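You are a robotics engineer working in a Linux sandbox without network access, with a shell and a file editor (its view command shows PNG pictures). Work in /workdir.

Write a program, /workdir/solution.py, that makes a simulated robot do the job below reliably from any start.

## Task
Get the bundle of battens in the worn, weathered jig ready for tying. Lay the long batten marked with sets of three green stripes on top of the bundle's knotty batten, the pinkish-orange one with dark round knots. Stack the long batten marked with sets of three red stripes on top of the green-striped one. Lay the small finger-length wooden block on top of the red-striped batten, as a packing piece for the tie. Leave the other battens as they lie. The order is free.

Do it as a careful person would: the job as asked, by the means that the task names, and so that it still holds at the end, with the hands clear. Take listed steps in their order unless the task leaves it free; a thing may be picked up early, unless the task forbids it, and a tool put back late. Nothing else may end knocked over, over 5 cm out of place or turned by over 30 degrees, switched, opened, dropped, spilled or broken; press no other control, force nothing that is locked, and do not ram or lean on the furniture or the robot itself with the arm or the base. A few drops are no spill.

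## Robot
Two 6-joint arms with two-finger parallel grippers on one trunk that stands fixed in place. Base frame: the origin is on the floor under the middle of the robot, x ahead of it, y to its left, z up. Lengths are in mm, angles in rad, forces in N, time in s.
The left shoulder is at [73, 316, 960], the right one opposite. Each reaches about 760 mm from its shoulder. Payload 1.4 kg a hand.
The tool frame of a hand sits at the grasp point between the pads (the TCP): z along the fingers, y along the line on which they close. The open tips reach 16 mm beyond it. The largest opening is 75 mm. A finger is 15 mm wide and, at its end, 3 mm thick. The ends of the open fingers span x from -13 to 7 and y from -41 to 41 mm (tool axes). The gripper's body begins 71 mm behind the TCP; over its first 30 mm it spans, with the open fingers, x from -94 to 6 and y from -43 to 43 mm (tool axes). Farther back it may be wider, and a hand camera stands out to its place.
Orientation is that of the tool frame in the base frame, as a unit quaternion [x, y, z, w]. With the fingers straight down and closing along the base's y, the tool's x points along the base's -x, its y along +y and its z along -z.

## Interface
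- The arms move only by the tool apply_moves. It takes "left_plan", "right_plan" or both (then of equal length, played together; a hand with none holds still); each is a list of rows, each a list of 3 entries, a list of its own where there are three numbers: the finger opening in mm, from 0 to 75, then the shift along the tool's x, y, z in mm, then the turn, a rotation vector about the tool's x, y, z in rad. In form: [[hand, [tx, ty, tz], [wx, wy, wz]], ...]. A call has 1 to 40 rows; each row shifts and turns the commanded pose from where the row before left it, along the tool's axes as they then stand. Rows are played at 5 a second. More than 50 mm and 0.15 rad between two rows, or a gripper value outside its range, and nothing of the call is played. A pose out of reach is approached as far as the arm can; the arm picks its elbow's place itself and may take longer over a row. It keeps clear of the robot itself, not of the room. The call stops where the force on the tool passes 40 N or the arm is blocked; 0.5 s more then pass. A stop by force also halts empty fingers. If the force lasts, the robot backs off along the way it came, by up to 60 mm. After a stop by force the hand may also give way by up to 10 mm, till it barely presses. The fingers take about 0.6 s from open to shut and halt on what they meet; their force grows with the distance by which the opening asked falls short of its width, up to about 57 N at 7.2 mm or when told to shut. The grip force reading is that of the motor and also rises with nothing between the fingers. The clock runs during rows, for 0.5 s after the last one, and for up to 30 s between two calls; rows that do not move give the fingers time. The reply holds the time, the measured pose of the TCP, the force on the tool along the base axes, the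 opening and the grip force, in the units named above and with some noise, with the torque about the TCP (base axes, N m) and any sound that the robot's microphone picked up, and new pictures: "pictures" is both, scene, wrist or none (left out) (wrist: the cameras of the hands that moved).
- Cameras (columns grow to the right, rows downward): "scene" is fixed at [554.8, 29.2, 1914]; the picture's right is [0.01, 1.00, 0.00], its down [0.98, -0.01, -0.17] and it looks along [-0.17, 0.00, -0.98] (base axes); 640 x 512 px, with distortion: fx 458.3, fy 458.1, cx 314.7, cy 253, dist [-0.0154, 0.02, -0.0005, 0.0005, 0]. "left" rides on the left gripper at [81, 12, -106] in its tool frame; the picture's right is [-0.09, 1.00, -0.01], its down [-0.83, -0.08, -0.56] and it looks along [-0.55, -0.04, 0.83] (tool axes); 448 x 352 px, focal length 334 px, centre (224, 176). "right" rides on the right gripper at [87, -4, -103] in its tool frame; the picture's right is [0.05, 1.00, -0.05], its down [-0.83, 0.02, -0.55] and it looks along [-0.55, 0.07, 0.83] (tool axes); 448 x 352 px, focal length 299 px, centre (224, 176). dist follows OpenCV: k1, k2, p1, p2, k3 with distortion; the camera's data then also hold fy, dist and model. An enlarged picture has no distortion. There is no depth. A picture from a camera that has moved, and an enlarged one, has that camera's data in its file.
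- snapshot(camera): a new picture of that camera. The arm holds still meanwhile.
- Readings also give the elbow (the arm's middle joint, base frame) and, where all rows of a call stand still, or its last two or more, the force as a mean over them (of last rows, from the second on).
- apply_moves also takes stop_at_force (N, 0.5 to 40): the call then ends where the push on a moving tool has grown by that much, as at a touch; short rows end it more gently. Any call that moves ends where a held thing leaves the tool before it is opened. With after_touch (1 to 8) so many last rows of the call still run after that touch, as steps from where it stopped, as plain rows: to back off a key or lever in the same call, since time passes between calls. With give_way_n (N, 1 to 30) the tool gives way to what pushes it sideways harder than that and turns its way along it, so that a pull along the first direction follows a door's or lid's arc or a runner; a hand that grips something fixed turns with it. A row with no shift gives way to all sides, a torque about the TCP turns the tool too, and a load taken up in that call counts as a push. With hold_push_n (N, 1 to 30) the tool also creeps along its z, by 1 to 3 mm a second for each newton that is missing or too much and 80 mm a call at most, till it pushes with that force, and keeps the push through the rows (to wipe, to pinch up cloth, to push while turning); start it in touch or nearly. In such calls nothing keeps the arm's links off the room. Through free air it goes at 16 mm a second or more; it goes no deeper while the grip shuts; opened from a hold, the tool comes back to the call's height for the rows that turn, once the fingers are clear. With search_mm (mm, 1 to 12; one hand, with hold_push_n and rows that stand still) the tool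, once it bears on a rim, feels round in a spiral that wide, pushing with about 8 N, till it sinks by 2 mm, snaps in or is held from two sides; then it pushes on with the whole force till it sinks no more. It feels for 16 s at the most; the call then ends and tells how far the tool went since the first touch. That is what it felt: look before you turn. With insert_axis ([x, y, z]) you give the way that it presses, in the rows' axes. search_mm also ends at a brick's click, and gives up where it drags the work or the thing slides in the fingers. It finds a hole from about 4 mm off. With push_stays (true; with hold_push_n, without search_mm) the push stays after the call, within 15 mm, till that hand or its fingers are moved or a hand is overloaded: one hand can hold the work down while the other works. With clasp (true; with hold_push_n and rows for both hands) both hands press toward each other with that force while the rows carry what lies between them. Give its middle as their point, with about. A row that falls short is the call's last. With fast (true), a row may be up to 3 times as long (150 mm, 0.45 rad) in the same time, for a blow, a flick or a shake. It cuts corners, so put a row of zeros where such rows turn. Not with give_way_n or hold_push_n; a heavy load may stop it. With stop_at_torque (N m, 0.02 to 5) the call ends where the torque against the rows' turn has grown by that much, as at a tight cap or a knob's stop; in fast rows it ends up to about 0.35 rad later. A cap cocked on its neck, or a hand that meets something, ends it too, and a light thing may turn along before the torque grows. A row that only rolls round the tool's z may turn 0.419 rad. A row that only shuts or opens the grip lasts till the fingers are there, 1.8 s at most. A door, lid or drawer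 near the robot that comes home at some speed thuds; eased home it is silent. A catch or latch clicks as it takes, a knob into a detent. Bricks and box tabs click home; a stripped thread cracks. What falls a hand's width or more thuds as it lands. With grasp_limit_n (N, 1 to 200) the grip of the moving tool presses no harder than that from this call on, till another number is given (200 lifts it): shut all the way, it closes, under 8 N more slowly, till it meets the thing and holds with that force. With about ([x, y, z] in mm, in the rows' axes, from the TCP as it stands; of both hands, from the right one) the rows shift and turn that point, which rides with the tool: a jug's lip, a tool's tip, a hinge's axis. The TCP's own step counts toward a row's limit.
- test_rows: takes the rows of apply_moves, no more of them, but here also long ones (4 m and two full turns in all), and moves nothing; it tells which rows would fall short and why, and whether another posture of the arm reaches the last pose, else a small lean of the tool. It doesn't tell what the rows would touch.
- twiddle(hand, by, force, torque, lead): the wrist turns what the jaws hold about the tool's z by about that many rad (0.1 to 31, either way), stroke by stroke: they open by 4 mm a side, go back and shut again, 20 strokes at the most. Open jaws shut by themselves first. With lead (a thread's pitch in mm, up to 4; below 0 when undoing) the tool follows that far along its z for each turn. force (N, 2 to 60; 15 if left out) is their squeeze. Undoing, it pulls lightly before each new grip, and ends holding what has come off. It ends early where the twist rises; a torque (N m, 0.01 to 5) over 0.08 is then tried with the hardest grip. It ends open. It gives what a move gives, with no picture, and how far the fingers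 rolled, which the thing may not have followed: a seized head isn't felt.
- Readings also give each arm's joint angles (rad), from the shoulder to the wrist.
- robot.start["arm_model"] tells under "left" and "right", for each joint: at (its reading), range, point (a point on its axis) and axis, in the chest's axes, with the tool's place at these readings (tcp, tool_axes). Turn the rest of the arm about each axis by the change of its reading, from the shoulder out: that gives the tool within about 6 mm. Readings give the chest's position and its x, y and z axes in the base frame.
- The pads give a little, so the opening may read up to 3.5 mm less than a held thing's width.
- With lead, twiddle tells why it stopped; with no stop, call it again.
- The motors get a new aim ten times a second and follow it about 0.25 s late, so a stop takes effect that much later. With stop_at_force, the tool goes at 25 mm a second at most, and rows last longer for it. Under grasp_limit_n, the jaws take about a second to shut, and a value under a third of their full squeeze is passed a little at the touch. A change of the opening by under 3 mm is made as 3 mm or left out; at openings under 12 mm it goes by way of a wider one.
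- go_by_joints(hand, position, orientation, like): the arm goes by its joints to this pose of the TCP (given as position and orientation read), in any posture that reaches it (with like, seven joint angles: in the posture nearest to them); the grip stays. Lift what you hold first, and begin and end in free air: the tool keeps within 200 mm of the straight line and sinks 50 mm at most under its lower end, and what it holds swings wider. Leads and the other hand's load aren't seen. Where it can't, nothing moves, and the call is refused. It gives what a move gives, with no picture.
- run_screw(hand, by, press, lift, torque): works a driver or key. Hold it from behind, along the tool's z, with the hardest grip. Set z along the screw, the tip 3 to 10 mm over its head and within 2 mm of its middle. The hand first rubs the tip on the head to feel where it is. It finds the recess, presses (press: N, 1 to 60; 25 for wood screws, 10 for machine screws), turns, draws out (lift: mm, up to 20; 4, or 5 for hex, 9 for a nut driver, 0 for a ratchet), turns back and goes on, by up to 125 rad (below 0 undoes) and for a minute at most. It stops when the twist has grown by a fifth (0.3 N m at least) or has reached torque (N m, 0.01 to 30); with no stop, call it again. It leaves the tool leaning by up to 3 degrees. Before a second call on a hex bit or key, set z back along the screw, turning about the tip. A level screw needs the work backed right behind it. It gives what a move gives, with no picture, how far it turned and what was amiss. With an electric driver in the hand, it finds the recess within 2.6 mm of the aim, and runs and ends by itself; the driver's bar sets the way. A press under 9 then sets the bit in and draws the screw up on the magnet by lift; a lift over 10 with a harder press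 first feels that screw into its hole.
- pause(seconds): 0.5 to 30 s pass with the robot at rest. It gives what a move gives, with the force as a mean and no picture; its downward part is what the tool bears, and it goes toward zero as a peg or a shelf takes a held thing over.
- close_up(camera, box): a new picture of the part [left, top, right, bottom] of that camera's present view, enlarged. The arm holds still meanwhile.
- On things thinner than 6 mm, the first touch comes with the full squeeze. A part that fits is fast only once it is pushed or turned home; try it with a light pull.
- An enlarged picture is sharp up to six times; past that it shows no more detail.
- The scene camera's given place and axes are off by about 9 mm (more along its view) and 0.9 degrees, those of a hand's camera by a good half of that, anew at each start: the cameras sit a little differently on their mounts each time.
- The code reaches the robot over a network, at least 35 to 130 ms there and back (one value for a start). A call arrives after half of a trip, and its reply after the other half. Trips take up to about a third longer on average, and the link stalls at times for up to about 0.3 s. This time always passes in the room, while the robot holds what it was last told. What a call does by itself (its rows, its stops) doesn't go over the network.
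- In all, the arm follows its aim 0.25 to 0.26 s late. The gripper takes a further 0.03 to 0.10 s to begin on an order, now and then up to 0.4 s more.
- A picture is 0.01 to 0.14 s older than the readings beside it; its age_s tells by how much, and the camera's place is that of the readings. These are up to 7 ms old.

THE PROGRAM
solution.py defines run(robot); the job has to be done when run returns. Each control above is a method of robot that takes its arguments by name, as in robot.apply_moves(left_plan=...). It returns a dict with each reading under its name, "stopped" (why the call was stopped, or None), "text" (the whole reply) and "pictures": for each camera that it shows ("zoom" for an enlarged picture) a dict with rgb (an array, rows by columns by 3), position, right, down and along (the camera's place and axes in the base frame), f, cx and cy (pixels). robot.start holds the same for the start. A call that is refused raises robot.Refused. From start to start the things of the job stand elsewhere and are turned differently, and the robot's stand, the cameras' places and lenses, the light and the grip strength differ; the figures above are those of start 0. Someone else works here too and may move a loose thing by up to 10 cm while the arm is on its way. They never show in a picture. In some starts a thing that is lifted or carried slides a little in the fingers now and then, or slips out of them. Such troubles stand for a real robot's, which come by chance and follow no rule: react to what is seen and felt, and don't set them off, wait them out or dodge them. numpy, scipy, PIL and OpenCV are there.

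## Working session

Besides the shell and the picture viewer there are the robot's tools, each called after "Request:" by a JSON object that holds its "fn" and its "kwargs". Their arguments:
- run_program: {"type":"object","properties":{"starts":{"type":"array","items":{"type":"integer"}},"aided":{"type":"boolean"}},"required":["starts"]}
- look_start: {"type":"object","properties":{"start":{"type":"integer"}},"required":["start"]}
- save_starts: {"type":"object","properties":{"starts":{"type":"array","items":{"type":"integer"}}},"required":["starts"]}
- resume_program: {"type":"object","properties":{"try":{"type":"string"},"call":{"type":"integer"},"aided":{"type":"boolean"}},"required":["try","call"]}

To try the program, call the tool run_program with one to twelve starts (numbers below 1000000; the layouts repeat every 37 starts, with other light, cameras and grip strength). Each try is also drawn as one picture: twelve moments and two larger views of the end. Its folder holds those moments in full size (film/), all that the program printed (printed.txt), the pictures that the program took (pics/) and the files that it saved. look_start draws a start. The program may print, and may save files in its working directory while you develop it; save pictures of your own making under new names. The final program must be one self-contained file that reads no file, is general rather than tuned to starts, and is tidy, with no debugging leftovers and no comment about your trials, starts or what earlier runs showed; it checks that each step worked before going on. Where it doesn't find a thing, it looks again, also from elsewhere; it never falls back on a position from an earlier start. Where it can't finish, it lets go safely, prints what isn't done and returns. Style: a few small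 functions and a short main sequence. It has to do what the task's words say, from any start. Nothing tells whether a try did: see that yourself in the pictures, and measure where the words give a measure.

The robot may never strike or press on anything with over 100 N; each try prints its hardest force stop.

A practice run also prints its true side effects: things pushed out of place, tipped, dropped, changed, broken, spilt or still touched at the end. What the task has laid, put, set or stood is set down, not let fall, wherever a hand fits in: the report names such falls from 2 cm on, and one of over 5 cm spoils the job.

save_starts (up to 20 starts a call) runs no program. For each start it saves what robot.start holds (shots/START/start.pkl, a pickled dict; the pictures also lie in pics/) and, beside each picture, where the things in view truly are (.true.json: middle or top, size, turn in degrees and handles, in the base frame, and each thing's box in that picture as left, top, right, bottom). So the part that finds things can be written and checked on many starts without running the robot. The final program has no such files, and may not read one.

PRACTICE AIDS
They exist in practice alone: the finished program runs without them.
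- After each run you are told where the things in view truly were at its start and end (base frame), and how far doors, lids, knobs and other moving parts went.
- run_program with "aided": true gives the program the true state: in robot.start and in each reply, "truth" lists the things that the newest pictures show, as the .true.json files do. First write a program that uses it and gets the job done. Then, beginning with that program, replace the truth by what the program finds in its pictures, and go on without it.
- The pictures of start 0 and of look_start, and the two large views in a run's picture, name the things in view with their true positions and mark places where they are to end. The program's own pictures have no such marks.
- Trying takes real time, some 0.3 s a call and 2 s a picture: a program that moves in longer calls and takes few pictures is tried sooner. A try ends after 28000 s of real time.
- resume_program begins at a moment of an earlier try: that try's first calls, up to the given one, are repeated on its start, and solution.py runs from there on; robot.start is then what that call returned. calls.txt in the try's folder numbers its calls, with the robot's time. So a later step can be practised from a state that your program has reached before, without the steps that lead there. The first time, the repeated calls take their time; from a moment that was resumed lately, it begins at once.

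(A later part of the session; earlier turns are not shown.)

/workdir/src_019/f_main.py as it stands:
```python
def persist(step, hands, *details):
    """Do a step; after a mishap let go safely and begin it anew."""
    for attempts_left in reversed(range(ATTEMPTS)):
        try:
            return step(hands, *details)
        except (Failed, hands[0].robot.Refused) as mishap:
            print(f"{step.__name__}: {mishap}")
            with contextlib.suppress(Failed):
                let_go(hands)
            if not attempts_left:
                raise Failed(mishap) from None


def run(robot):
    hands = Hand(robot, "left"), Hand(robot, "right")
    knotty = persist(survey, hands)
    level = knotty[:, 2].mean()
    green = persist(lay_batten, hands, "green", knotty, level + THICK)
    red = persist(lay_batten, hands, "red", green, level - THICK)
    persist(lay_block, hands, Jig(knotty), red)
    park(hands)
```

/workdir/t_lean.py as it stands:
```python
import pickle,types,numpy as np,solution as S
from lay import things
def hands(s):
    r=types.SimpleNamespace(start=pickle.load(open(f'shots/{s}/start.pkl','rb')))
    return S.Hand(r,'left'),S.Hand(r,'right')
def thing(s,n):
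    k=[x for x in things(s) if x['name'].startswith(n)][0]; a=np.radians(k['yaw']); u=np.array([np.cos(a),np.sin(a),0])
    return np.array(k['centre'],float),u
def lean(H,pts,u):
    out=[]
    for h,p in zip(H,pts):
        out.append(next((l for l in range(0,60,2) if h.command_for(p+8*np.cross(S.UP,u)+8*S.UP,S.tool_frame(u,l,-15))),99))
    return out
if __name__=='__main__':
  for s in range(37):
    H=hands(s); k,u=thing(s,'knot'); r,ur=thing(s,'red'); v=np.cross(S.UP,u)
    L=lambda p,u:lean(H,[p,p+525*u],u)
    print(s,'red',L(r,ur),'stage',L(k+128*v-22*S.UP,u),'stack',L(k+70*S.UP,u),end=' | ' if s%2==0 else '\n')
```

View /workdir/pics/o.png

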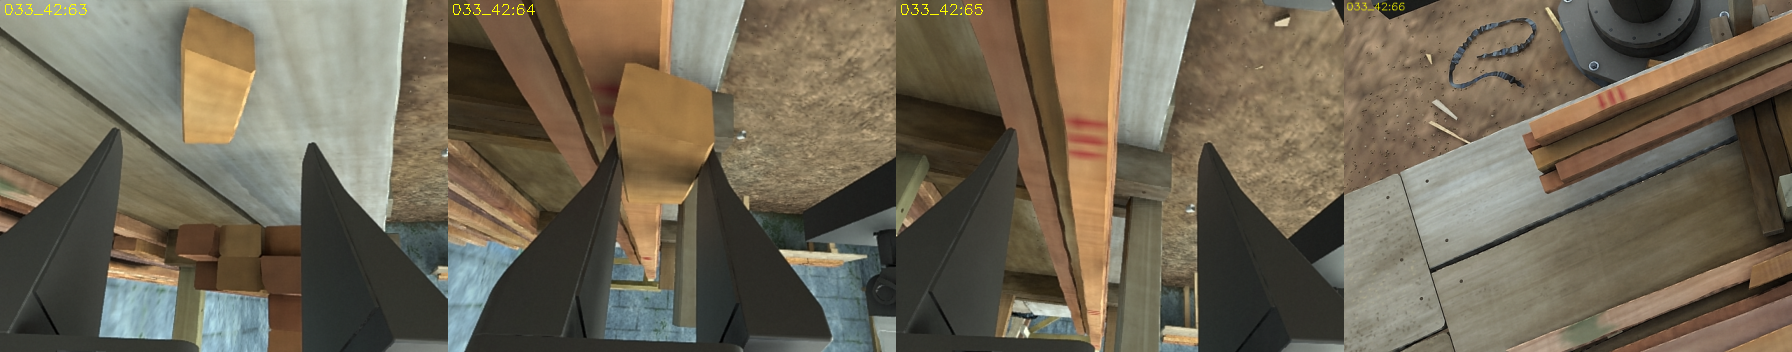

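```bash
cd /workdir && cat src/a_head.py src/b_arm.py src/c_see.py
```

```text
"""Stack the green- and the red-striped batten on the knotty one, and lay the block on top.

Each hand measures with its own camera what it is about to touch, so the errors of its readings cancel.
A line is a pair of points on the middle of a batten's top, one as each hand (left, right) measures it.
"""
import contextlib
import functools
import itertools

import cv2
import numpy as np
from scipy import ndimage, optimize
from scipy.spatial.transform import Rotation

AHEAD, LEFT, UP = np.eye(3)
WIDTH, THICK, BLOCK_LENGTH = 32.0, 22.0, 84.0  # battens and block have the same section
STRIPE_PITCH, SET_SPACING, SET_TO_END = 15.6, 525.0, 145.0  # stripe to stripe, set to set, on to the bundle's end
BATTEN_WEIGHT = 5.0
GRIP_DEPTH = 15.0  # fingertips below the top of what they hold
PITCH = -15.0  # of the hands at work, camera down
TIP, WRIST = np.array([[0.0, 0.0, 16.0], [-44.0, 0.0, -200.0]])  # in the tool frame
AXES = "right", "down", "along"
STIFFNESS = np.array([80, 80, np.inf, 80, 10, 10, 10]) * 1e3  # of the joints, N mm / rad
TRIM_LIMIT = np.array([10, 10, 15, 0.025, 0.025, 0.025])
TRAVEL_HEIGHT = 995.0  # about the highest that the fingertips get while pointing down
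RETREAT = 90.0  # how far the fingers go in and out along themselves
ATTEMPTS = 6


class Failed(Exception):
    """A step did not work."""


def unit(vector):
    return vector / np.linalg.norm(vector)


def turned(vector, degrees):
    return Rotation.from_euler("z", degrees, degrees=True).apply(vector)


def nudged(pose, change):
    """A pose (point, rotation) after a shift and a turn, given as six numbers."""
    return pose[0] + change[:3], Rotation.from_rotvec(change[3:]) * pose[1]


def between(start, end, count):
    """Points and rotations from one pose to another in so many steps, with the wrist going straight."""
    turns = start[1] * Rotation.from_rotvec(np.linspace(0, (start[1].inv() * end[1]).as_rotvec(), count + 1))
    wrists = np.linspace(*(point + turn.apply(WRIST) for point, turn in (start, end)), count + 1)
    return wrists - turns.apply(WRIST), turns


def axes_of(line):
    """Level directions of a line: along it to the robot's right, and across it away from the robot."""
    along = unit((line[1] - line[0]) * [1, 1, 0])
    return along, np.cross(UP, along)


def tool_frame(heading, lean=0.0, pitch=0.0):
    """Fingers down with the camera toward heading, then leant sideways and pitched (camera up), in degrees."""
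    upright = Rotation.from_matrix(np.c_[heading, np.cross(heading, UP), -UP])
    return upright * Rotation.from_euler("XY", [lean, pitch], degrees=True)


# ---------------------------------------------------------------- arms

class Hand:
    """One arm. Its poses are those of the fingertips: (point, rotation)."""

    def __init__(self, robot, side):
        self.robot, self.side = robot, side
        self.outward = LEFT if side == "left" else -LEFT
        self.model = {key: np.array(value) for key, value in robot.start["arm_model"][side].items()}
        self.offsets = np.zeros(7)  # true joint angles beyond the readings
        self.lens = np.zeros(3)  # true place of the camera beyond the given one, tool axes
        self.opening = 75.0
        self.read(robot.start)
        self.resync()

    def read(self, reply):
        tcp = np.array(reply[f"{self.side}_position"])
        turn = Rotation.from_quat(reply[f"{self.side}_orientation"])
        self.reading, self.gap = (tcp, turn), reply[f"{self.side}_opening"]
        self.jacobian = self.forward(np.array(reply[f"{self.side}_joint angles"]))[2]
        tcp, self.turn = nudged(self.reading, self.jacobian @ self.offsets)
        self.tip = tcp + self.turn.apply(TIP)

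    def resync(self):
        """Go on from where the arm is read to be."""
        self.commanded, self.goal = self.reading, (self.tip, self.turn)
        self.relax()

    def relax(self):
        self.load = 0.0  # weight that the commands allow for
        self.trim = np.zeros(6)  # shift and turn that cancel the tracking error

    def holds(self):
        return self.opening == 0 and self.gap > THICK / 2

    def forward(self, joints):
        """TCP, orientation and Jacobian at these joint angles."""
        turn, shift, axes, points = np.eye(3), np.array(self.robot.start["chest position"]), [], []
        for axis, point, angle in zip(self.model["axis"], self.model["point"], joints - self.model["at"]):
            axes.append(turn @ axis)
            points.append(turn @ point + shift)
            turn = turn @ cv2.Rodrigues(axis * angle)[0]
            shift = points[-1] - turn @ point
        tcp = turn @ self.model["tcp"] + shift
        return tcp, Rotation.from_matrix(turn @ self.model["tool_axes"].T), np.c_[np.cross(axes, tcp - points), axes].T

    def command_for(self, point, turn):
        """The TCP pose to command so that the sagging arm comes to this pose; None if out of reach."""
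        point, turn = nudged((point, turn), self.trim)
        tcp = point - turn.apply(TIP)
        margin = np.array([0.05, 0.05, 0, 0.25, 0.02, 0.05, 0.04])
        low, high = self.model["range"].T + self.offsets
        joints = np.array([0, 0.6, 0, 1.5, 1, 1.57, 0])
        for _ in range(25):
            got, got_turn, jacobian = self.forward(joints)
            error = np.r_[tcp - got, 200 * (turn * got_turn.inv()).as_rotvec()]
            if np.linalg.norm(error) < 0.5:
                return self.forward(joints - self.offsets + jacobian[2] * self.load / STIFFNESS)[:2]
            jacobian[3:] *= 200
            step = jacobian.T @ np.linalg.solve(jacobian @ jacobian.T + 30 * np.eye(6), error)
            joints += step / max(1, 2 * np.abs(step).max())
            joints = np.clip(joints, low + margin, high - margin)
        return None

    def rows_to(self, command, count):
        """Rows that lead to a TCP pose, which becomes the commanded one."""
        points, turns = between(self.commanded, command, count)
        self.commanded = command
        spin = (turns[0].inv() * turns[1]).as_rotvec()
        return [[self.opening, step.tolist(), spin.tolist()] for step in turns[:-1].inv().apply(np.diff(points, axis=0))]

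    def shoot(self):
        """A new picture of this hand's camera, with the readings that go with it."""
        picture = self.robot.snapshot(camera=self.side)["pictures"][self.side]
        return dict(picture, reading=self.reading, jacobian=self.jacobian)

    def view(self, shot=None):
        """That picture or a new one, with the camera's place corrected."""
        shot = shot or self.shoot()
        tcp, turn = nudged(shot["reading"], shot["jacobian"] @ self.offsets)
        fix = turn * shot["reading"][1].inv()
        position = tcp + fix.apply(shot["position"] - shot["reading"][0]) + turn.apply(self.lens)
        return dict(shot, position=position, **{axis: fix.apply(shot[axis]) for axis in AXES})


def move(goals, opening=None, speed=40.0):
    """Move hands together in straight lines to their goals {hand: pose}, at speed mm a row."""
    commands = {hand: hand.command_for(*pose) for hand, pose in goals.items()}
    if None in commands.values():
        raise Failed("a place is out of reach")
    count = max(np.linalg.norm(tcp - hand.commanded[0]) + 280 * (turn * hand.commanded[1].inv()).magnitude()
                for hand, (tcp, turn) in commands.items()) // speed + 1
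    plans = {}
    for hand, command in commands.items():
        hand.goal, hand.opening = goals[hand], hand.opening if opening is None else float(opening)
        rest = [[hand.opening, [0, 0, 0], [0, 0, 0]]]
        plans[f"{hand.side}_plan"] = hand.rows_to(command, min(int(count), 39)) + rest
    try:
        reply = hand.robot.apply_moves(**plans)
    except hand.robot.Refused as refusal:
        reply = dict(hand.robot.pause(seconds=0.5), stopped=str(refusal))
    print(*[l for l in reply["text"].splitlines() if not l.startswith(("time_s", "left_", "right_", "chest", "stops so")) and "joints allow" not in l], end="")  # DBG
    for hand in goals:
        hand.read(reply)
    missed = max(np.linalg.norm(hand.tip - hand.goal[0]) for hand in goals)
    if reply["stopped"] or "short by" in reply["text"] and missed > 20:
        for hand in goals:
            hand.resync()
        raise Failed(f"a move was stopped: {reply['stopped'] or 'it fell short'}")


def shift(hands, offset=0.0, **how):
    """Move hands by an offset from their last goals."""
    move({hand: (hand.goal[0] + offset, hand.goal[1]) for hand in hands}, **how)


def settle(hands, tolerance, rounds=5):
    """Trim the commands until the readings are at the goals; the way that the fingers close counts most."""
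    for _ in range(rounds):
        errors = np.array([np.r_[h.goal[0] - h.tip, (h.goal[1] * h.turn.inv()).as_rotvec()] for h in hands])
        if np.linalg.norm(hands[0].turn.inv().apply(errors[:, :3]) * [0.3, 1, 0.5], axis=1).max() < tolerance:
            return
        if sum(hand.holds() for hand in hands) == 2:  # hands on one batten can only roll it, together
            errors[:, 3:] = errors[:, 3:].mean(0) * LEFT
        for hand, error in zip(hands, errors):
            hand.trim = np.clip(hand.trim + 0.7 * error, -TRIM_LIMIT, TRIM_LIMIT)
        shift(hands, speed=2)
    if max(np.linalg.norm(hand.goal[0] - hand.tip) for hand in hands) > 10:
        raise Failed("a hand is held up")


def lean_for(hands, points, along, pitch=PITCH):
    """How far the hands have to lean out to get to points on or over a batten, with some reach to spare."""
    for lean in range(0, 60, 2):
        turn = tool_frame(along, lean, pitch)
        spares = 8 * np.cross(UP, along) + 8 * UP, turn.apply(20 * UP)
        if all(hand.command_for(point + spare, turn) for spare in spares for hand, point in zip(hands, points)):
            return lean
    raise Failed("a place is out of reach")


def reach(hands, points, along, lean=None, pitch=PITCH, **how):
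    """Bring the fingertips to points on or over a batten."""
    turn = tool_frame(along, lean_for(hands, points, along, pitch) if lean is None else lean, pitch)
    move({hand: (point, turn) for hand, point in zip(hands, points)}, **how)


def rise(hand, height=TRAVEL_HEIGHT):
    """Draw a hand back along its fingers and then up, as far as it gets toward this height."""
    for way in (-RETREAT * hand.turn.apply(UP), 250 * UP):
        for point in np.linspace(hand.goal[0] + way, hand.goal[0], 25, endpoint=False):
            if point[2] < height and hand.command_for(point, hand.goal[1]):
                move({hand: (point, hand.goal[1])})
                break


def stand_by(hands, ahead=330, aside=350):
    move({hand: (ahead * AHEAD + aside * hand.outward + TRAVEL_HEIGHT * UP, tool_frame(-AHEAD)) for hand in hands})


def park(hands):
    """Take the hands up and aside, out of the scene camera's view of the work."""
    for hand in hands:
        hand.relax()
        rise(hand)
    stand_by(hands)
    stand_by(hands, 170, 520)
    for hand in hands:
        if np.linalg.norm(hand.tip - hand.goal[0]) > 8:
            print('resync', hand.side, hand.tip - hand.goal[0])  # DBG
            hand.resync()


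def check_hold(hands):
    if not all(hand.holds() for hand in hands):
        raise Failed("the fingers do not hold it")


def grip(hands):
    shift(hands, opening=0)
    check_hold(hands)


def set_down(hands):
    """Lower what the hands hold by the last millimetres, until they press lightly, and open them."""
    for hand in hands:
        hand.load = -1.0
    shift(hands, -7 * UP, speed=4)
    shift(hands, opening=min(max(hand.gap for hand in hands) + 14, 75))
    for hand in hands:
        hand.relax()


def let_go(hands):
    """After a mishap: lower whatever is still held until it rests on something, and open the hands."""
    holding = sinking = [hand for hand in hands if hand.holds()]
    with contextlib.suppress(Failed):
        while sinking:
            heights = {hand: hand.tip[2] for hand in sinking}
            shift(sinking, -20 * UP, speed=5)
            sinking = [hand for hand in sinking if hand.tip[2] < heights[hand] - 8]
    if holding:
        shift(holding, opening=60)


# ---------------------------------------------------------------- pictures

def project(view, points):
    """Pixels (column, row) of points in the base frame."""
    offset = points - view["position"]
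    depth = np.maximum(offset @ view["along"], 1.0)
    plane = np.stack([offset @ view["right"], offset @ view["down"]], -1) / depth[..., None]
    radius2 = np.minimum((plane ** 2).sum(-1, keepdims=True), 2.0)
    k1, k2 = view.get("dist", (0, 0))[:2]
    return view["f"] * plane * (1 + k1 * radius2 + k2 * radius2 ** 2) + [view["cx"], view["cy"]]


def top_view(view, origin, along, us, vs):
    """Log colours of the level plane through origin: columns at us along, rows at vs across."""
    points = origin + us[None, :, None] * along + vs[:, None, None] * np.cross(UP, along)
    colours = np.log(view["rgb"].astype(np.float32) + 8)
    return cv2.remap(colours, project(view, points).astype(np.float32), None, cv2.INTER_LINEAR)


def paint(colours, colour):
    """How far each pixel tends to green or to red."""
    return (colours[..., 1] - colours[..., 0]) * (1 if colour == "green" else -1)


def find_stripes(view, colour, near, along, span):
    """Where a set of three stripes shows on the level of near, within span of it; None if none does."""
    u, v = np.meshgrid(np.arange(-30, 31, 2), np.arange(-8, 9, 2)) / np.array(STRIPE_PITCH)
    pattern = np.float32(sum(np.exp(-((u - k) / 0.25) ** 2 - (v / 0.75) ** 4) for k in (-1, 0, 1)))
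    pattern -= pattern.mean()
    best, spot = 0.78, None
    for scale in 1.08 ** np.arange(-6, 8):
        steps = np.arange(-span - 30, span + 31, 2 * scale)
        plane = paint(top_view(view, near, along, steps, steps), colour)
        likeness = cv2.matchTemplate(plane, pattern, cv2.TM_CCOEFF_NORMED)
        strength = cv2.matchTemplate(plane, pattern / (pattern ** 2).sum(), cv2.TM_CCORR)
        _, score, _, (column, row) = cv2.minMaxLoc(likeness * (strength > 0.15))
        if score > best:
            best, spot = score, near + steps[column + 15] * along + steps[row + 4] * np.cross(UP, along)
    return spot


def range_stripes(view, colour, spot, along):
    """The true middle of the set that shows at spot: its distance follows from the stripes' spacing."""
    us = np.arange(-34, 34.1, 0.25)
    for _ in range(3):
        profile = paint(top_view(view, spot, along, us, np.arange(-8, 9.0)), colour).mean(0)
        above = np.maximum(profile - np.percentile(profile, [10, 95]).mean(), 0)
        labels, count = ndimage.label(above)
        stripes = np.argsort(ndimage.sum(above, labels, range(1, count + 1)))[-3:] + 1
        middles = np.sort([np.average(us, weights=above * (labels == k)) for k in stripes])
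        if len(middles) < 3 or not 0.7 < (middles[2] - middles[1]) / (middles[1] - middles[0]) < 1.4:
            return None
        ray = spot + (middles[0] + middles[2]) / 2 * along - view["position"]
        spot = view["position"] + ray * 2 * STRIPE_PITCH / (middles[2] - middles[0])
    return spot


def find_edges(view, near, along, span):
    """Middle and direction of the batten whose two top edges run past near, within span to the side."""
    vs = np.arange(-span - WIDTH / 2, span + WIDTH / 2 + 0.1, 0.5)
    apart, fits = int(2 * WIDTH) - 2, []
    for angle in np.arange(-9, 9.1, 0.5):
        direction = turned(along, angle)
        profile = top_view(view, near, direction, np.arange(-110, 25, 2.0), vs).mean(1)
        edge = np.sqrt(np.linalg.norm(ndimage.gaussian_filter1d(profile, 1, axis=0, order=1), axis=1))
        pair = ndimage.gaussian_filter1d(edge[apart:] + edge[:-apart], 1.5)
        fits.append((pair.max(), near + vs[pair.argmax() + apart // 2] * np.cross(UP, direction), direction))
    return max(fits, key=lambda fit: fit[0])[1:]


def find_knot(view, near, along):
    """The clearest dark round knot on bright wood, on the level of near and within a bundle's width of it."""
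    us, vs = np.arange(-330, 100, 2.0), np.arange(-90, 91, 2.0)
    plane = cv2.GaussianBlur(top_view(view, near, along, us, vs), (0, 0), 1)
    plain = ndimage.median_filter(plane, (1, 31, 1))
    dark = (plain - plane).mean(-1)
    u, v = np.meshgrid(np.arange(-30, 31, 2), np.arange(-12, 13, 2))
    likeness = cv2.matchTemplate(dark, np.float32(np.exp(-(u / 10) ** 2 - (v / 6) ** 2)), cv2.TM_CCOEFF_NORMED)
    red = plain[..., 0]
    likeness *= ((dark > 0.12) & (red > np.percentile(red, 90) - 0.3))[6:-6, 15:-15]
    _, score, _, (column, row) = cv2.minMaxLoc(likeness)
    return near + us[column + 15] * along + vs[row + 6] * np.cross(UP, along) if score > 0.87 else None


def find_fingertip(backdrop, guess):
    """Pixel of the end of the dark finger that rises into the bright backdrop near the guess."""
    column, row = np.meshgrid(np.arange(-40, 41), np.arange(-40, 41)) / np.array(4.0)
    finger = cv2.GaussianBlur(np.float32((row < 0) | (np.abs(column) > 2 + 0.5 * row)), (0, 0), 3)
    patch = cv2.resize(cv2.getRectSubPix(backdrop, (81, 81), tuple(guess)), None, fx=4, fy=4)
    corner = cv2.minMaxLoc(cv2.matchTemplate(np.log(patch + 8), finger, cv2.TM_CCOEFF_NORMED))[3]
    return guess + (np.array(corner) + 40.5) / 4 - 40.5
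```

```bash
cd /workdir && cat src/d_batten.py src/f_main.py src/z_dev.py build.sh
```

```text
def scene_view(robot, near, span):
    """The scene camera's enlarged picture of the surroundings of a point."""
    scene = robot.start["pictures"]["scene"]
    corners = project(scene, near + span * np.array([[1, 1, 0], [1, -1, 0], [-1, 1, 0], [-1, -1, 0]]))
    size = np.array(scene["rgb"].shape[1::-1])
    low = np.clip(corners.min(0), 0, size - 120)
    box = np.r_[low, np.clip(corners.max(0), low + 120, size)]
    return robot.close_up(camera="scene", box=box.astype(int).tolist())["pictures"]["zoom"]


def search_views(hand, near, span):
    """Pictures of an area: the scene camera's, then the hand's from one place after another."""
    yield scene_view(hand.robot, near, span)
    for (ahead, pitch), aside in itertools.product(((380, -5), (520, -20)), (0, -0.6, 0.6)):
        pose = np.array([ahead, near[1] + aside * span, TRAVEL_HEIGHT]), tool_frame(-AHEAD, 0, pitch)
        if hand.command_for(*pose):
            move({hand: pose})
            yield hand.view()


def first_found(finds, what):
    """The first of the finds that is not None."""
    for found in finds:
        if found is not None:
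            return found
    raise Failed(f"{what} was not found")


# ---------------------------------------------------------------- battens

def hover(hands, points, along, height, pitch=PITCH):
    """Hold open hands over points of a batten, set back so that their cameras see them."""
    offset = height * (UP + np.tan(np.radians(30 - pitch)) * along)
    reach(hands, [point + offset for point in points], along, pitch=pitch, opening=75)


def search_batten(hands, colour, level):
    """A rough line through the two sets of stripes that are nearest to the hands."""
    park(hands)
    line, near = [], np.array([500.0, 400.0, level])
    for hand in hands:
        views = search_views(hand, near, SET_SPACING / 2)
        line.append(first_found((find_stripes(view, colour, near, -LEFT, SET_SPACING / 2) for view in views),
                                f"the {colour}-striped batten"))
        near = line[0] - SET_SPACING * LEFT
    stand_by(hands)
    return np.array(line)


def sight_stripes(hand, colour, near, along):
    """The batten's top at the stripes, its direction and the picture; from here, or else from elsewhere."""
    for aside in (None, 0, 50, -50):
        if aside is not None:
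            hover([hand], [near + 40 * along + aside * np.cross(UP, along)], along, 100)
        shot = hand.shoot()
        view = hand.view(shot)
        spot = find_stripes(view, colour, near, along, 130)
        spot = None if spot is None else range_stripes(view, colour, spot, along)
        if spot is not None:
            return *find_edges(view, spot, along, 3), shot
    raise Failed(f"the {hand.side} hand does not see the {colour} stripes")


def measure_batten(hands, colour, line, heights):
    """The line through a batten's stripes, looked at from these heights in turn."""
    for height in heights:
        along, _ = axes_of(line)
        hover(hands, line, along, height)
        line = np.array([sight_stripes(hand, colour, point, along)[0] for hand, point in zip(hands, line)])
    return line


def calibrate_cameras(hands, line):
    """Correct each camera's place by its own fingertips, which show dark against the bundle."""
    along, across = axes_of(line)
    backdrops = []
    for aside in (-75, -50, 20, 45):
        hover(hands, line + aside * across - 50 * along, along, 50)
        views = [hand.view() for hand in hands]
        backdrops.append([view["rgb"][..., 0] for view in views])
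    for hand, view, backdrop in zip(hands, views, np.max(backdrops, 0).astype(np.float32)):
        tips = hand.tip + hand.turn.apply([[5, -39.5, 0], [5, 39.5, 0]])
        seen = [find_fingertip(backdrop, guess) for guess in project(view, tips)]
        fit = optimize.least_squares(lambda offset: np.ravel(project(view, tips - offset) - seen), np.zeros(3))
        print('cal', hand.side, hand.turn.inv().apply(fit.x), fit.fun)  # DBG
        if np.abs(fit.fun).max() < 4:
            hand.lens += hand.turn.inv().apply(fit.x)


def outer_stripes(view, pixels):
    """Where the outer stripes of a level set lie, if they show at these two pixels."""
    rays = np.c_[(pixels - [view["cx"], view["cy"]]) / view["f"], [1, 1]] @ [view[axis] for axis in AXES]
    rays /= -rays[:, 2:]
    return view["position"] + rays * 2 * STRIPE_PITCH / np.linalg.norm(rays[1] - rays[0])


def calibrate_wrists(hands, line):
    """Find the wrists' offsets with which all views of the green batten agree on where it lies."""
    along, _ = axes_of(line)
    sightings = {hand: [] for hand in hands}
    for pitch, height in itertools.product((-PITCH, PITCH), (100, 45)):
        hover(hands, line, along, height, pitch)
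        for hand, point in zip(hands, line):
            spot, direction, shot = sight_stripes(hand, "green", point, along)
            sightings[hand].append((shot, project(hand.view(shot), spot + np.outer([-1, 1], STRIPE_PITCH * direction))))

    def misfit(offsets):
        hands[0].offsets[4:], hands[1].offsets[4:] = np.split(offsets, 2)
        ends = np.array([[outer_stripes(hand.view(shot), pixels) for shot, pixels in sightings[hand]] for hand in hands])
        middles = ends.mean((1, 2))
        skews = np.diff(ends, axis=2) @ axes_of(middles)[1]
        return np.r_[np.ravel(ends.mean(2) - middles[:, None]), 2 * skews.ravel(), 20 * offsets]

    offsets = optimize.least_squares(misfit, np.zeros(6), loss="soft_l1").x
    print('twist', np.degrees(offsets), np.abs(misfit(offsets)).max().round(1), misfit(offsets).std().round(1))  # DBG
    if misfit(offsets).std() > 3:
        misfit(np.zeros(6))
        raise Failed("the views of the green-striped batten do not agree")


def knot_search(hand, point, along):
    """What the hand finds of knots from one place over the bundle after another."""
    for back, aside in itertools.product((-60, 40, 200), (-45, 0, 45)):
        hover([hand], [point + back * along + aside * np.cross(UP, along)], along, 80)
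        yield find_knot(hand.view(), point + back * along - THICK * UP, along)


def find_knotty(hands, green):
    """The line of the knotty batten beside the green one's."""
    along, across = axes_of(green)
    knots = np.array([first_found(knot_search(hand, point, along), "a knot") for hand, point in zip(hands, green)])
    print('knots', (knots - green) @ np.c_[along, across])  # DBG
    line = green + np.outer((knots - green) @ across, across) - THICK * UP
    for span in (14, 5):
        hover(hands, line, along, 42)
        line = np.array([find_edges(hand.view(), point, along, span)[0] for hand, point in zip(hands, line)])
        print('knotty', line.ravel())  # DBG
    return line


def take_batten(hands, line):
    """Slide the fingers down on both sides of a batten, no wider open than it needs, and grip."""
    along, _ = axes_of(line)
    middles = line - THICK / 2 * UP
    lean = lean_for(hands, middles, along)
    pointing = tool_frame(along, lean, PITCH).apply(UP)
    sine, cosine = np.sin(np.radians(lean)), np.cos(np.radians(lean))
    reach(hands, middles - (THICK + WIDTH / 2 * sine) * pointing, along, lean, speed=15,
          opening=WIDTH * cosine + THICK * sine + 12)
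    settle(hands, 1.5)
    reach(hands, middles + (GRIP_DEPTH - THICK / 2 + max(lean - 18, 0) / 2) * pointing, along, lean, speed=8)
    settle(hands, 2.0)
    grip(hands)


def carry_batten(hands, target):
    """Lift the held batten, carry it over the target line and set it down there."""
    along, _ = axes_of(target)
    start = np.array([hand.tip for hand in hands])
    rest = target + (THICK - GRIP_DEPTH) * UP
    lengthwise = (rest - start) @ along
    rest -= np.outer(lengthwise - lengthwise.mean(), along)
    lift = max((rest - start)[:, 2].mean(), 0) + 18
    for hand, load in zip(hands, (BATTEN_WEIGHT, 0.0)):  # the left hand holds the middle
        hand.relax()
        hand.load = load
    for points, speed, tolerance in ((start + lift * UP, 10, 4), (rest + 18 * UP, 12, 2), (rest + 7 * UP, 4, 0.9)):
        reach(hands, points, along, speed=speed)
        settle(hands, tolerance)
        check_hold(hands)
    print('twist lean', np.degrees((hands[0].turn.inv() * hands[1].turn).as_rotvec()))  # DBG
    set_down(hands)
    reach(hands, rest - 35 * hands[0].turn.apply(UP), along, speed=10)


def survey(hands):
    """Calibrate the hands and give the line of the knotty batten."""
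    green = measure_batten(hands, "green", search_batten(hands, "green", TRAVEL_HEIGHT - 100), (95,))
    calibrate_cameras(hands, green)
    calibrate_wrists(hands, measure_batten(hands, "green", green, (60,)))
    return find_knotty(hands, measure_batten(hands, "green", green, (70, 45)))


def lay_batten(hands, colour, target):
    """Find a batten and lay it on the target line until it is seen to lie there.

    One that the hands must lean far out for does not sit square in them, so it is first laid nearer.
    """
    _, across = axes_of(target)
    line = measure_batten(hands, colour, search_batten(hands, colour, target[:, 2].mean()), (80, 45))
    aim = target.copy()
    for _ in range(ATTEMPTS):
        aside, above = ((line - target - THICK * UP) @ np.c_[across, UP]).T
        print('error', colour, aside, above)  # DBG
        if np.abs(aside).max() < 3 and np.abs(above).max() < 9:
            return line
        if np.abs(aside).max() < 10:
            aim -= np.outer(aside / 2, across)
        far_out = aside.max() > 160 and lean_for(hands, line, axes_of(line)[0]) > 18
        take_batten(hands, line)
        print('gaps', [hand.gap for hand in hands], far_out)  # DBG
        place = target + 143 * across + np.outer(above, UP) if far_out else aim
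        carry_batten(hands, place)
        line = measure_batten(hands, colour, place + THICK * UP, (45,))
    raise Failed(f"the {colour}-striped batten does not lie in its place")


# ---------------------------------------------------------------- job

def persist(step, hands, *details):
    """Do a step; after a mishap let go safely and begin it anew."""
    for _ in range(ATTEMPTS):
        try:
            return step(hands, *details)
        except Failed as mishap:
            print(f"{step.__name__}: {mishap}")
            with contextlib.suppress(Failed):
                let_go(hands)
    raise Failed(f"{step.__name__} was given up")


def run(robot):
    hands = Hand(robot, "left"), Hand(robot, "right")
    undone = ["green-striped batten on the knotty one", "red-striped batten on the green one", "block on top"]
    try:
        knotty = persist(survey, hands)
        green = persist(lay_batten, hands, "green", knotty)
        undone.pop(0)
        red = persist(lay_batten, hands, "red", green)
        undone.pop(0)
        persist(lay_block, hands, Jig(hands[1], knotty), red)
    except Failed:
        print("Not done:", "; ".join(undone))
    with contextlib.suppress(Failed):
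        persist(park, hands)
# ---- development harness
import pickle, traceback
np.set_printoptions(precision=1, suppress=True, linewidth=200)
_run = run; _move = move; _view = Hand.view; VIEWS = []; _scene = scene_view
_shoot = Hand.shoot
def _v(self):
    v = _shoot(self); VIEWS.append(dict(self.view(v), side=self.side, tip=self.tip, turn=self.turn.as_quat(), gap=self.gap)); print('view', len(VIEWS) - 1, self.side); return v
Hand.shoot = _v
def scene_view(*a):
    v = _scene(*a); VIEWS.append(dict(v, side='scene')); print('view', len(VIEWS) - 1, 'scene'); return v
def move(goals, **k):
    import sys
    f = sys._getframe(1); names = []
    while f and f.f_code.co_name != 'run': names.append(f.f_code.co_name); f = f.f_back
    try: _move(goals, **k)
    finally:
        print('  mv', '<'.join(names[:3]), *[f"| {h.side[0]} {goals[h][0].round()} e{h.tip - goals[h][0]} r{np.degrees((h.turn * goals[h][1].inv()).as_rotvec())} t{h.trim[:3].round()} ln{np.degrees(np.arcsin(goals[h][1].as_matrix()[2, 1])):.0f} g{h.gap}" for h in goals])
def run(robot):
    import io, contextlib
    out = io.StringIO()
    try:
        with contextlib.redirect_stdout(out): _run(robot)
    except Exception: out.write(traceback.format_exc()); print('EXC', traceback.format_exc()[-100:])
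    open('log.txt', 'w').write(out.getvalue()); pickle.dump(VIEWS, open('views.pkl', 'wb'))
#!/bin/bash
cd /workdir
if [ "$1" = final ]; then cat src/[a-y]_*.py | grep -v '# DBG' > solution.py; else cat src/*.py > solution.py; fi
python -c "import solution" && wc -l solution.py
```

```bash
cd /workdir && cat src/e_block.py
```

```text
# ---------------------------------------------------------------- block

class Jig:
    """The bundle as the right hand measures it. Local axes: along, across and up from the bench under its end."""

    BOXES = np.array([[[-900, -17, 60], [-1, 83, 104]], [[-900, -17, 104], [-10, 17, 148]]])  # bundle, new layers

    def __init__(self, hand, knotty):
        self.along, self.across = axes_of(knotty)
        self.axes = np.array([self.along, self.across, UP])
        self.origin = knotty[1] + SET_TO_END * self.along - self.BOXES[0, 1, 2] * UP
        turn = tool_frame(-self.across, 0, PITCH)
        self.aloft = within_reach(hand, self.at([110, 35, 180]), turn) - 15 * AHEAD, turn  # room to turn either way

    def at(self, local):
        return self.origin + local @ self.axes

    def local(self, points):
        return (points - self.origin) @ self.axes.T

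    def clearance(self, points):
        local = self.local(points)
        return min(np.linalg.norm(local - local.clip(low, high), axis=-1).min() for low, high in self.BOXES)

    def hides(self, points, eye):
        """Whether the bundle is in the way from the eye to each of the points, or nearly."""
        eye, rays = self.local(eye), (points - eye) @ self.axes.T
        crossings = np.sort((self.BOXES + [[-5], [5]] - eye) / (rays[..., None, None, :] + 1e-9), axis=-2)
        return (crossings[..., 0, :].max(-1) < crossings[..., 1, :].min(-1)).any(-1)


def find_block(view, jig):
    """Middle on the bench, direction and length of the sharpest wood-coloured patch that may be (part of) the block."""
    us, vs = np.arange(-240, 560.0), np.arange(-170, 340.0)
    grid = np.stack(np.broadcast_arrays(us, vs[:, None], 0), -1)
    faces = []
    for level in (0, THICK):  # the block fills its footprint on the level of both its bottom and its top
        colours = np.logaddexp(top_view(view, jig.origin + level * UP, jig.along, us, vs), 3.5)
        wood = colours[..., 0] - colours[..., 2]
        faces.append(np.where(jig.hides(jig.at(grid) + level * UP, view["position"]), np.median(wood), wood))
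    wood = cv2.GaussianBlur(np.minimum(*faces), (0, 0), 2)
    slope = np.hypot(*np.gradient(wood))
    best, found = 4.0, None
    for level in np.arange(0.1, wood.max(), 0.04):
        for outline in cv2.findContours(np.uint8(wood > level), cv2.RETR_EXTERNAL, cv2.CHAIN_APPROX_NONE)[0]:
            (column, row), size, angle = cv2.minAreaRect(outline)
            score = np.percentile(slope[outline[:, 0, 1], outline[:, 0, 0]], 25) * 2 * sum(size)
            if score > best and 18 < min(size) < WIDTH + 12 and max(size) < BLOCK_LENGTH + 14 and vs[0] + row > -68:
                direction = turned(jig.along, angle + 90 * (size[1] > size[0]))
                best, found = score, (jig.at([us[0] + column, vs[0] + row, 0]), direction, max(size))
    return found


@functools.lru_cache
def gripper_points(opening):
    """Points on the outside of the fingers, the body and the camera, in tool axes from the fingertips."""
    points = [(x, y, -back) for x, back in ((40, 135), (70, 130), (87, 119), (104, 108)) for y in (-23, 0, 23)]
    for back in np.arange(0, 200, 5.8):
        side = opening / 2 + np.interp(back, [0, 20, 66], [3, 5, 22]) if back < 86 else 43
        rear = np.interp(back, [0, 50, 70], [-5, -55, -94])
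        points += itertools.product(np.linspace(rear, 6, 10), (-side, side), [-back])
        if back > 86:
            points += itertools.product((rear, 105 if back > 110 else 6), (-23, 0, 23), [-back])
    return np.array(points)


def within_reach(hand, point, turn):
    """The point, drawn toward the robot until the hand gets there; None if it never does."""
    points = (point - nearer * AHEAD for nearer in range(0, 240, 10))
    return next((point for point in points if hand.command_for(point + 3 * AHEAD, turn)), None)


def choose_way(hand, jig, options, room, cargo=np.zeros((1, 3))):
    """Of options (cost, opening, turn, path), the best that is within reach and has this much room beside the bundle.

    Gives its opening, turn and way, or None. The way leads along the bundle, in along the fingers, and on by the path.
    """
    ranked = []
    for cost, opening, turn, path in options:
        shape = np.r_[turn.apply(gripper_points(opening)), cargo]
        clearance = jig.clearance(path[0] + shape)
        if clearance > room and jig.local(path)[:, 2].min() + shape[:, 2].min() > -4:
            ranked.append((cost + max(16 - clearance, 0) / 3, opening, turn, path, shape))
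    for _, opening, turn, path, shape in sorted(ranked, key=lambda option: option[0]):
        back = path[0] - 45 * turn.apply(UP)
        if not all(hand.command_for(stop + 3 * AHEAD, turn) for stop in (path[0], back)):
            continue
        for run_in in range(0, 200, 25):
            way = [within_reach(hand, stop, turn) for stop in (back + run_in * jig.along, back, *path)]
            if any(stop is None for stop in way):
                break
            tips, tilts = between(jig.aloft, (way[0], turn), 12)
            swing = np.array([tip + tilt.apply(shape) for tip, tilt in zip(tips, tilts * turn.inv())])
            slide = np.linspace(way[:-1], way[1:], 8)[..., None, :] + shape
            if jig.clearance(swing) > 20 and jig.clearance(slide) > room:
                print(f'way{opening}', (jig.axes @ (way[-1] - path[0])).round()[:2], round(_, 1), round(jig.clearance(path[0] + shape)), run_in, jig.local(path[0]).round(), 'hlp', (Rotation.from_matrix(jig.axes) * turn * Rotation.from_euler('x', np.pi)).as_euler('ZXY', degrees=True).round() * [1, 1, -1], 'low', jig.local(swing)[..., 2].min().round())  # DBG
                return opening, turn, way
    return None


def follow(hand, turn, way, **how):
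    for point in way:
        move({hand: (point, turn)}, **how)


def withdraw(hand, jig, way=()):
    """Take the hand back this way, or else up, to its place over the free bench."""
    if way:
        follow(hand, hand.goal[1], way[-2::-1])
    else:
        rise(hand, jig.aloft[0][2])
    move({hand: jig.aloft})


def plan_look(hand, jig, near):
    """The way to see a spot from close above, or from beyond the bundle's end if it is by or under that; or None."""
    u, v, _ = jig.local(near)
    tucked = u < 70 and v < 160
    options = []
    for skew, lean, pitch in itertools.product((0, -20, 45), (0, 10, 20), (-20, -32, -45)):
        turn = tool_frame(turned(jig.along if tucked else -jig.across, skew), lean, pitch)
        point = jig.at([72, v, 40]) if tucked else near + THICK * UP + turn.apply([25, 0, -70])
        options.append(((abs(skew) + lean - pitch) / 5, 75, turn, [point]))
    return choose_way(hand, jig, options, 8)


def inspect_block(hand, jig, near):
    """The block as seen from close to this spot, or None."""
    for _ in range(3):
        look = plan_look(hand, jig, near)
        if look is None:
            break
        opening, turn, way = look
        follow(hand, turn, way, opening=opening)
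        found = find_block(hand.view(), jig)
        print('block', *(found and (jig.local(found[0])[:2], np.degrees(np.arctan2(*(jig.axes @ found[1])[1::-1])).round(), round(found[2])) or ()))  # DBG
        withdraw(hand, jig, way)
        if found is None or np.linalg.norm(found[0] - near) < 30 and found[2] > 45:
            return found
        near = found[0]
    return None


def locate_block(hand, jig):
    """Inspect whatever looks like the block from afar, then the places under the bundle."""
    park([hand])
    sightings = (find_block(view, jig) for view in search_views(hand, jig.at([150, 90, 0]), 300))
    guesses = itertools.chain((found[0] for found in sightings if found), jig.at([[-40, 0, 0], [-40, 70, 0]]))
    for guess in guesses:
        move({hand: jig.aloft})
        found = inspect_block(hand, jig, guess)
        if found:
            return found
    raise Failed("the block was not found")


def plan_grasp(hand, jig, middle, direction):
    """The way to grip the block across its middle, or None."""
    options = []
    for sense, skew, lean, pitch in itertools.product((1, -1), (0, -15, 15), (0, -10, 10), (-40, -28, -15, 0, 15)):
        turn = tool_frame(turned(sense * direction, skew), lean, pitch)
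        cost = abs(skew) / 20 + abs(lean) / 10 + abs(pitch - PITCH) / 25
        options.append((cost, 58, turn, [middle + (THICK - GRIP_DEPTH) * UP]))
    outline = itertools.product(np.linspace(-0.5, 0.5, 8) * BLOCK_LENGTH, (-WIDTH / 2, WIDTH / 2), (0, GRIP_DEPTH))
    return choose_way(hand, jig, options, 9, np.array(list(outline)) @ [direction, np.cross(UP, direction), UP])


def pinches(jig, middle, direction, length):
    """Options that take the block by an end, both fingers past its corners by a bite, and pull it to the free bench."""
    u, v, _ = jig.local(middle)
    pull = np.array([[0, 0, 0], [max(30 - u, 0), 0, 7], [110 - u, 30 - v, 7]]) @ jig.axes
    for end, skew, lean, pitch in itertools.product((1, -1), range(-36, 37, 6), (-10, 0, 10), (26, 32, 38, 42)):
        inward = turned(-end * direction, skew)
        corner = middle + end * length / 2 * direction + abs(skew) / 4 * inward - skew / 3 * np.cross(UP, inward)
        turn = tool_frame(inward, lean, pitch)
        for bite in range(11, 33, 3):
            cost = ((32 - bite) / 8) ** 2 + (skew / 28) ** 2 + (lean / 12) ** 2
            yield cost, 75, turn, corner + bite * inward + (8 + abs(lean) / 5) * UP + pull


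def rakes(jig, middle, direction, length, slant):
    """Options that put the shut fingers behind the block and sweep it along the bundle, or slant to the robot."""
    stroke = turned(jig.along, -slant)
    path = np.outer(np.linspace(0, 50 if slant else 100, 3), stroke)
    axes, size = np.c_[direction, np.cross(UP, direction), UP], np.array([length / 2 + 3, WIDTH / 2 + 3, THICK])
    cosine, sine, _ = stroke @ axes + 1e-6
    for heading, lean, pitch in itertools.product(range(-210, 16, 15), range(-60, 61, 12), range(-45, 46, 15)):
        turn = tool_frame(turned(jig.along, heading), lean, pitch)
        shape = turn.apply(gripper_points(0))
        for offset in np.linspace(-0.44, 0.44, 9) * length:
            behind = min((size[0] + 8 + offset * np.sign(cosine)) / abs(cosine), (size[1] + 8) / abs(sine))
            start = offset * direction - behind * stroke + 12 * UP
            if not (np.abs((start + shape) @ axes) < size).all(1).any():
                cost = 2 + slant / 45 + 4 * cosine ** 6 + (offset * sine / 12) ** 2 + (lean / 45) ** 2 + (pitch / 60) ** 2
                yield cost, 0, turn, middle + start + path


def draw_out(hand, jig, block):
    """Pull or rake the block toward the free bench; gives where it should then lie."""
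    slants = (0, 60, 80) if jig.local(block[0])[1] > 30 else (0,)
    options = itertools.chain(pinches(jig, *block), *(rakes(jig, *block, slant) for slant in slants))
    opening, turn, way = first_found([choose_way(hand, jig, options, 0)], "a way to the block")
    follow(hand, turn, way[:2], opening=opening, speed=25)
    follow(hand, turn, way[2:3], speed=6)
    settle([hand], 2, rounds=1)  # the hand may be touching the bundle, which it must not push
    shift([hand], opening=0)
    print('pinched', hand.gap)  # DBG
    hand.view()  # DBG
    if not opening or hand.gap > WIDTH - 2:
        follow(hand, turn, way[3:], speed=10)
    drawn = (hand.goal[0] - way[2]) * [1, 1, 0]
    if opening:
        set_down([hand])
    withdraw(hand, jig, () if opening else way)
    return block[0] + drawn


def free_block(hand, jig):
    """Find the block, draw it out for as long as it cannot be gripped, and give the way to grip it."""
    block = locate_block(hand, jig)
    for _ in range(ATTEMPTS):
        grasp = plan_grasp(hand, jig, *block[:2])
        if grasp:
            return grasp
        block = inspect_block(hand, jig, draw_out(hand, jig, block)) or locate_block(hand, jig)
    raise Failed("the block does not come free")


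def take_block(hand, jig, opening, turn, way):
    """Go to the block, look that it is still there, grip it and lift it."""
    follow(hand, turn, way[:2], opening=75)
    found = find_block(hand.view(), jig)
    error = (found[0] - way[2]) * [1, 1, 0] if found else np.inf
    print('relook', error, found and found[2])  # DBG
    if np.linalg.norm(error) > 20:
        raise Failed("the block is no longer where it was")
    follow(hand, turn, [way[2] + error - 30 * turn.apply(UP)], opening=opening)
    settle([hand], 2)
    follow(hand, turn, [way[2] + error], speed=8)
    settle([hand], 2)
    grip([hand])
    print('gap', hand.gap)  # DBG
    withdraw(hand, jig, way)


def carry_block(hand, grasp_turn, point, along):
    """Set the held block down lengthwise on this point of a batten, as level as it lay when it was gripped."""
    x, _, z = grasp_turn.inv().apply(UP)
    pitch = np.degrees(np.arctan2(x, -z))
    for height, speed, tolerance in ((22, 25, 2), (7, 4, 0.9)):
        check_hold([hand])
        reach([hand], [point + (THICK - GRIP_DEPTH + height) * UP], along, pitch=pitch, speed=speed)
        settle([hand], tolerance)
    check_hold([hand])
    hand.view()  # DBG
    set_down([hand])
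    reach([hand], [hand.tip - 40 * hand.turn.apply(UP)], along, pitch=pitch, speed=10)


def stripes_show(hand, point, along):
    """Whether the red stripes at this point can be seen from above."""
    for height in (60, 80):
        hover([hand], [point], along, height)
        if find_stripes(hand.view(), "red", point, along, 100) is not None:
            return True
    return False


def lay_block(hands, jig, red):
    """Fetch the block and lay it on the red stripes until it is seen to cover them."""
    hand, point, along = hands[1], red[1], axes_of(red)[0]
    park(hands)
    for _ in range(ATTEMPTS):
        if not stripes_show(hand, point, along):
            return
        opening, turn, way = free_block(hand, jig)
        take_block(hand, jig, opening, turn, way)
        carry_block(hand, turn, point, along)
    raise Failed("the block does not lie on the red-striped batten")
```

```bash
cd /workdir && cat tb7.py tb9.py lg.sh sub.py; ls; ls tries 2>/dev/null | tail -20
```

```text
import pickle,numpy as np,solution as S,time,sys
from t_lean import thing,hands
from multiprocessing import Pool
import io,contextlib
class Stop(Exception): pass
def stop(*a,**k): raise Stop
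S.follow=stop
def one(a):
    s,d=a
    b,bu=thing(s,'short'); k,ku=thing(s,'knot'); h=hands(s)[1]
    top=k+11*S.UP
    jig=S.Jig(h,np.array([top-13*ku,top+512*ku])); l=jig.local(b)+[*d,0]; t=time.time(); o=io.StringIO(); m=jig.at(l*[1,1,0])
    with contextlib.redirect_stdout(o):
        try: S.draw_out(h,jig,(m,bu,80))
        except Stop: pass
        except S.Failed: print('FAIL')
    return f"{s} {d} {o.getvalue().strip()} {time.time()-t:.0f}s"
if __name__=='__main__':
    A=[(int(s),d) for s in sys.argv[1:] for d in ((0,0),(-6,-8),(-3,8))]
    print('\n'.join(' '.join(x.split()) for x in Pool(2).map(one,A,1) if x))
import numpy as np,solution as S,io,contextlib
from t_lean import thing,hands
for s in (40,151,42,103,71,285,0,8,26,35,23,24,28,1,32,19):
    b,bu=thing(s,'short'); k,ku=thing(s,'knot'); r,ru=thing(s,'red'); H=hands(s); h=H[1]
    top=k+11*S.UP
    jig=S.Jig(h,np.array([top-13*ku,top+512*ku])); l=jig.local(b); o=[]
    with contextlib.redirect_stdout(io.StringIO()):
        for d in (0,15):
            m=jig.at(l*[1,1,0]+[0,d,0]); o+=[bool(S.plan_look(h,jig,m)),bool(S.plan_grasp(h,jig,m,bu))]
    print(s,np.int8(o),bool(h.command_for(jig.aloft[0]+[15,0,8],jig.aloft[1])),[S.lean_for([h],[jig.at([-145,0,177])],ku,p) for p in (-40,-15,15)],'red',S.lean_for(H,[r,r+525*ru],ru))
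#!/bin/bash
# lg.sh RUN [starts]: short log
r=$1; shift
ds="$@"; [ -z "$ds" ] && ds=$(ls -d runs/${r}_start* | sed 's/.*start//' | sort -n)
for s in $ds; do echo "== $s: $(sed 's/  mv .*//' runs/${r}_start$s/log.txt | grep -vE "^(${X:-cal|twist|knot}| |$)" | awk '/^view/{v=$2;next}{printf "%s:%s; ", v, substr($0,1,170)}' | tr -s ' ' | sed 's/error //g; s/ False//g')" | cut -c1-${N:-700}; done
def sub(f,a,b):
    f='/workdir/src/'+f; s=open(f).read(); assert s.count(a)==1,(f,a,s.count(a)); open(f,'w').write(s.replace(a,b))
def setdef(f,name,text):
    "replace top-level def name by text (may hold several defs, or be empty)"
    import re
    f='/workdir/src/'+f; s=open(f).read(); a=s.index(f'def {name}(');  b=s.index('\n\n\n',a)+3
    open(f,'w').write(s[:a]+(text.strip('\n')+'\n\n\n' if text else '')+s[b:])
build.sh
cam.py
dump.py
ed.py
ev.py
kin.py
lay.py
lg.sh
lib0.py
marks.py
mont.py
obs.pkl
pics
runs
shots
solution.py
src
src_019
st.py
start0
sub.py
t.py
t1.py
t2.py
t3.py
t4.py
t5.py
t_lean.py
t_scene.py
tb0.py
tb1.py
tb2.py
tb3.py
tb4.py
tb5.py
tb6.py
tb7.py
tb8.py
tb9.py
tf.py
```

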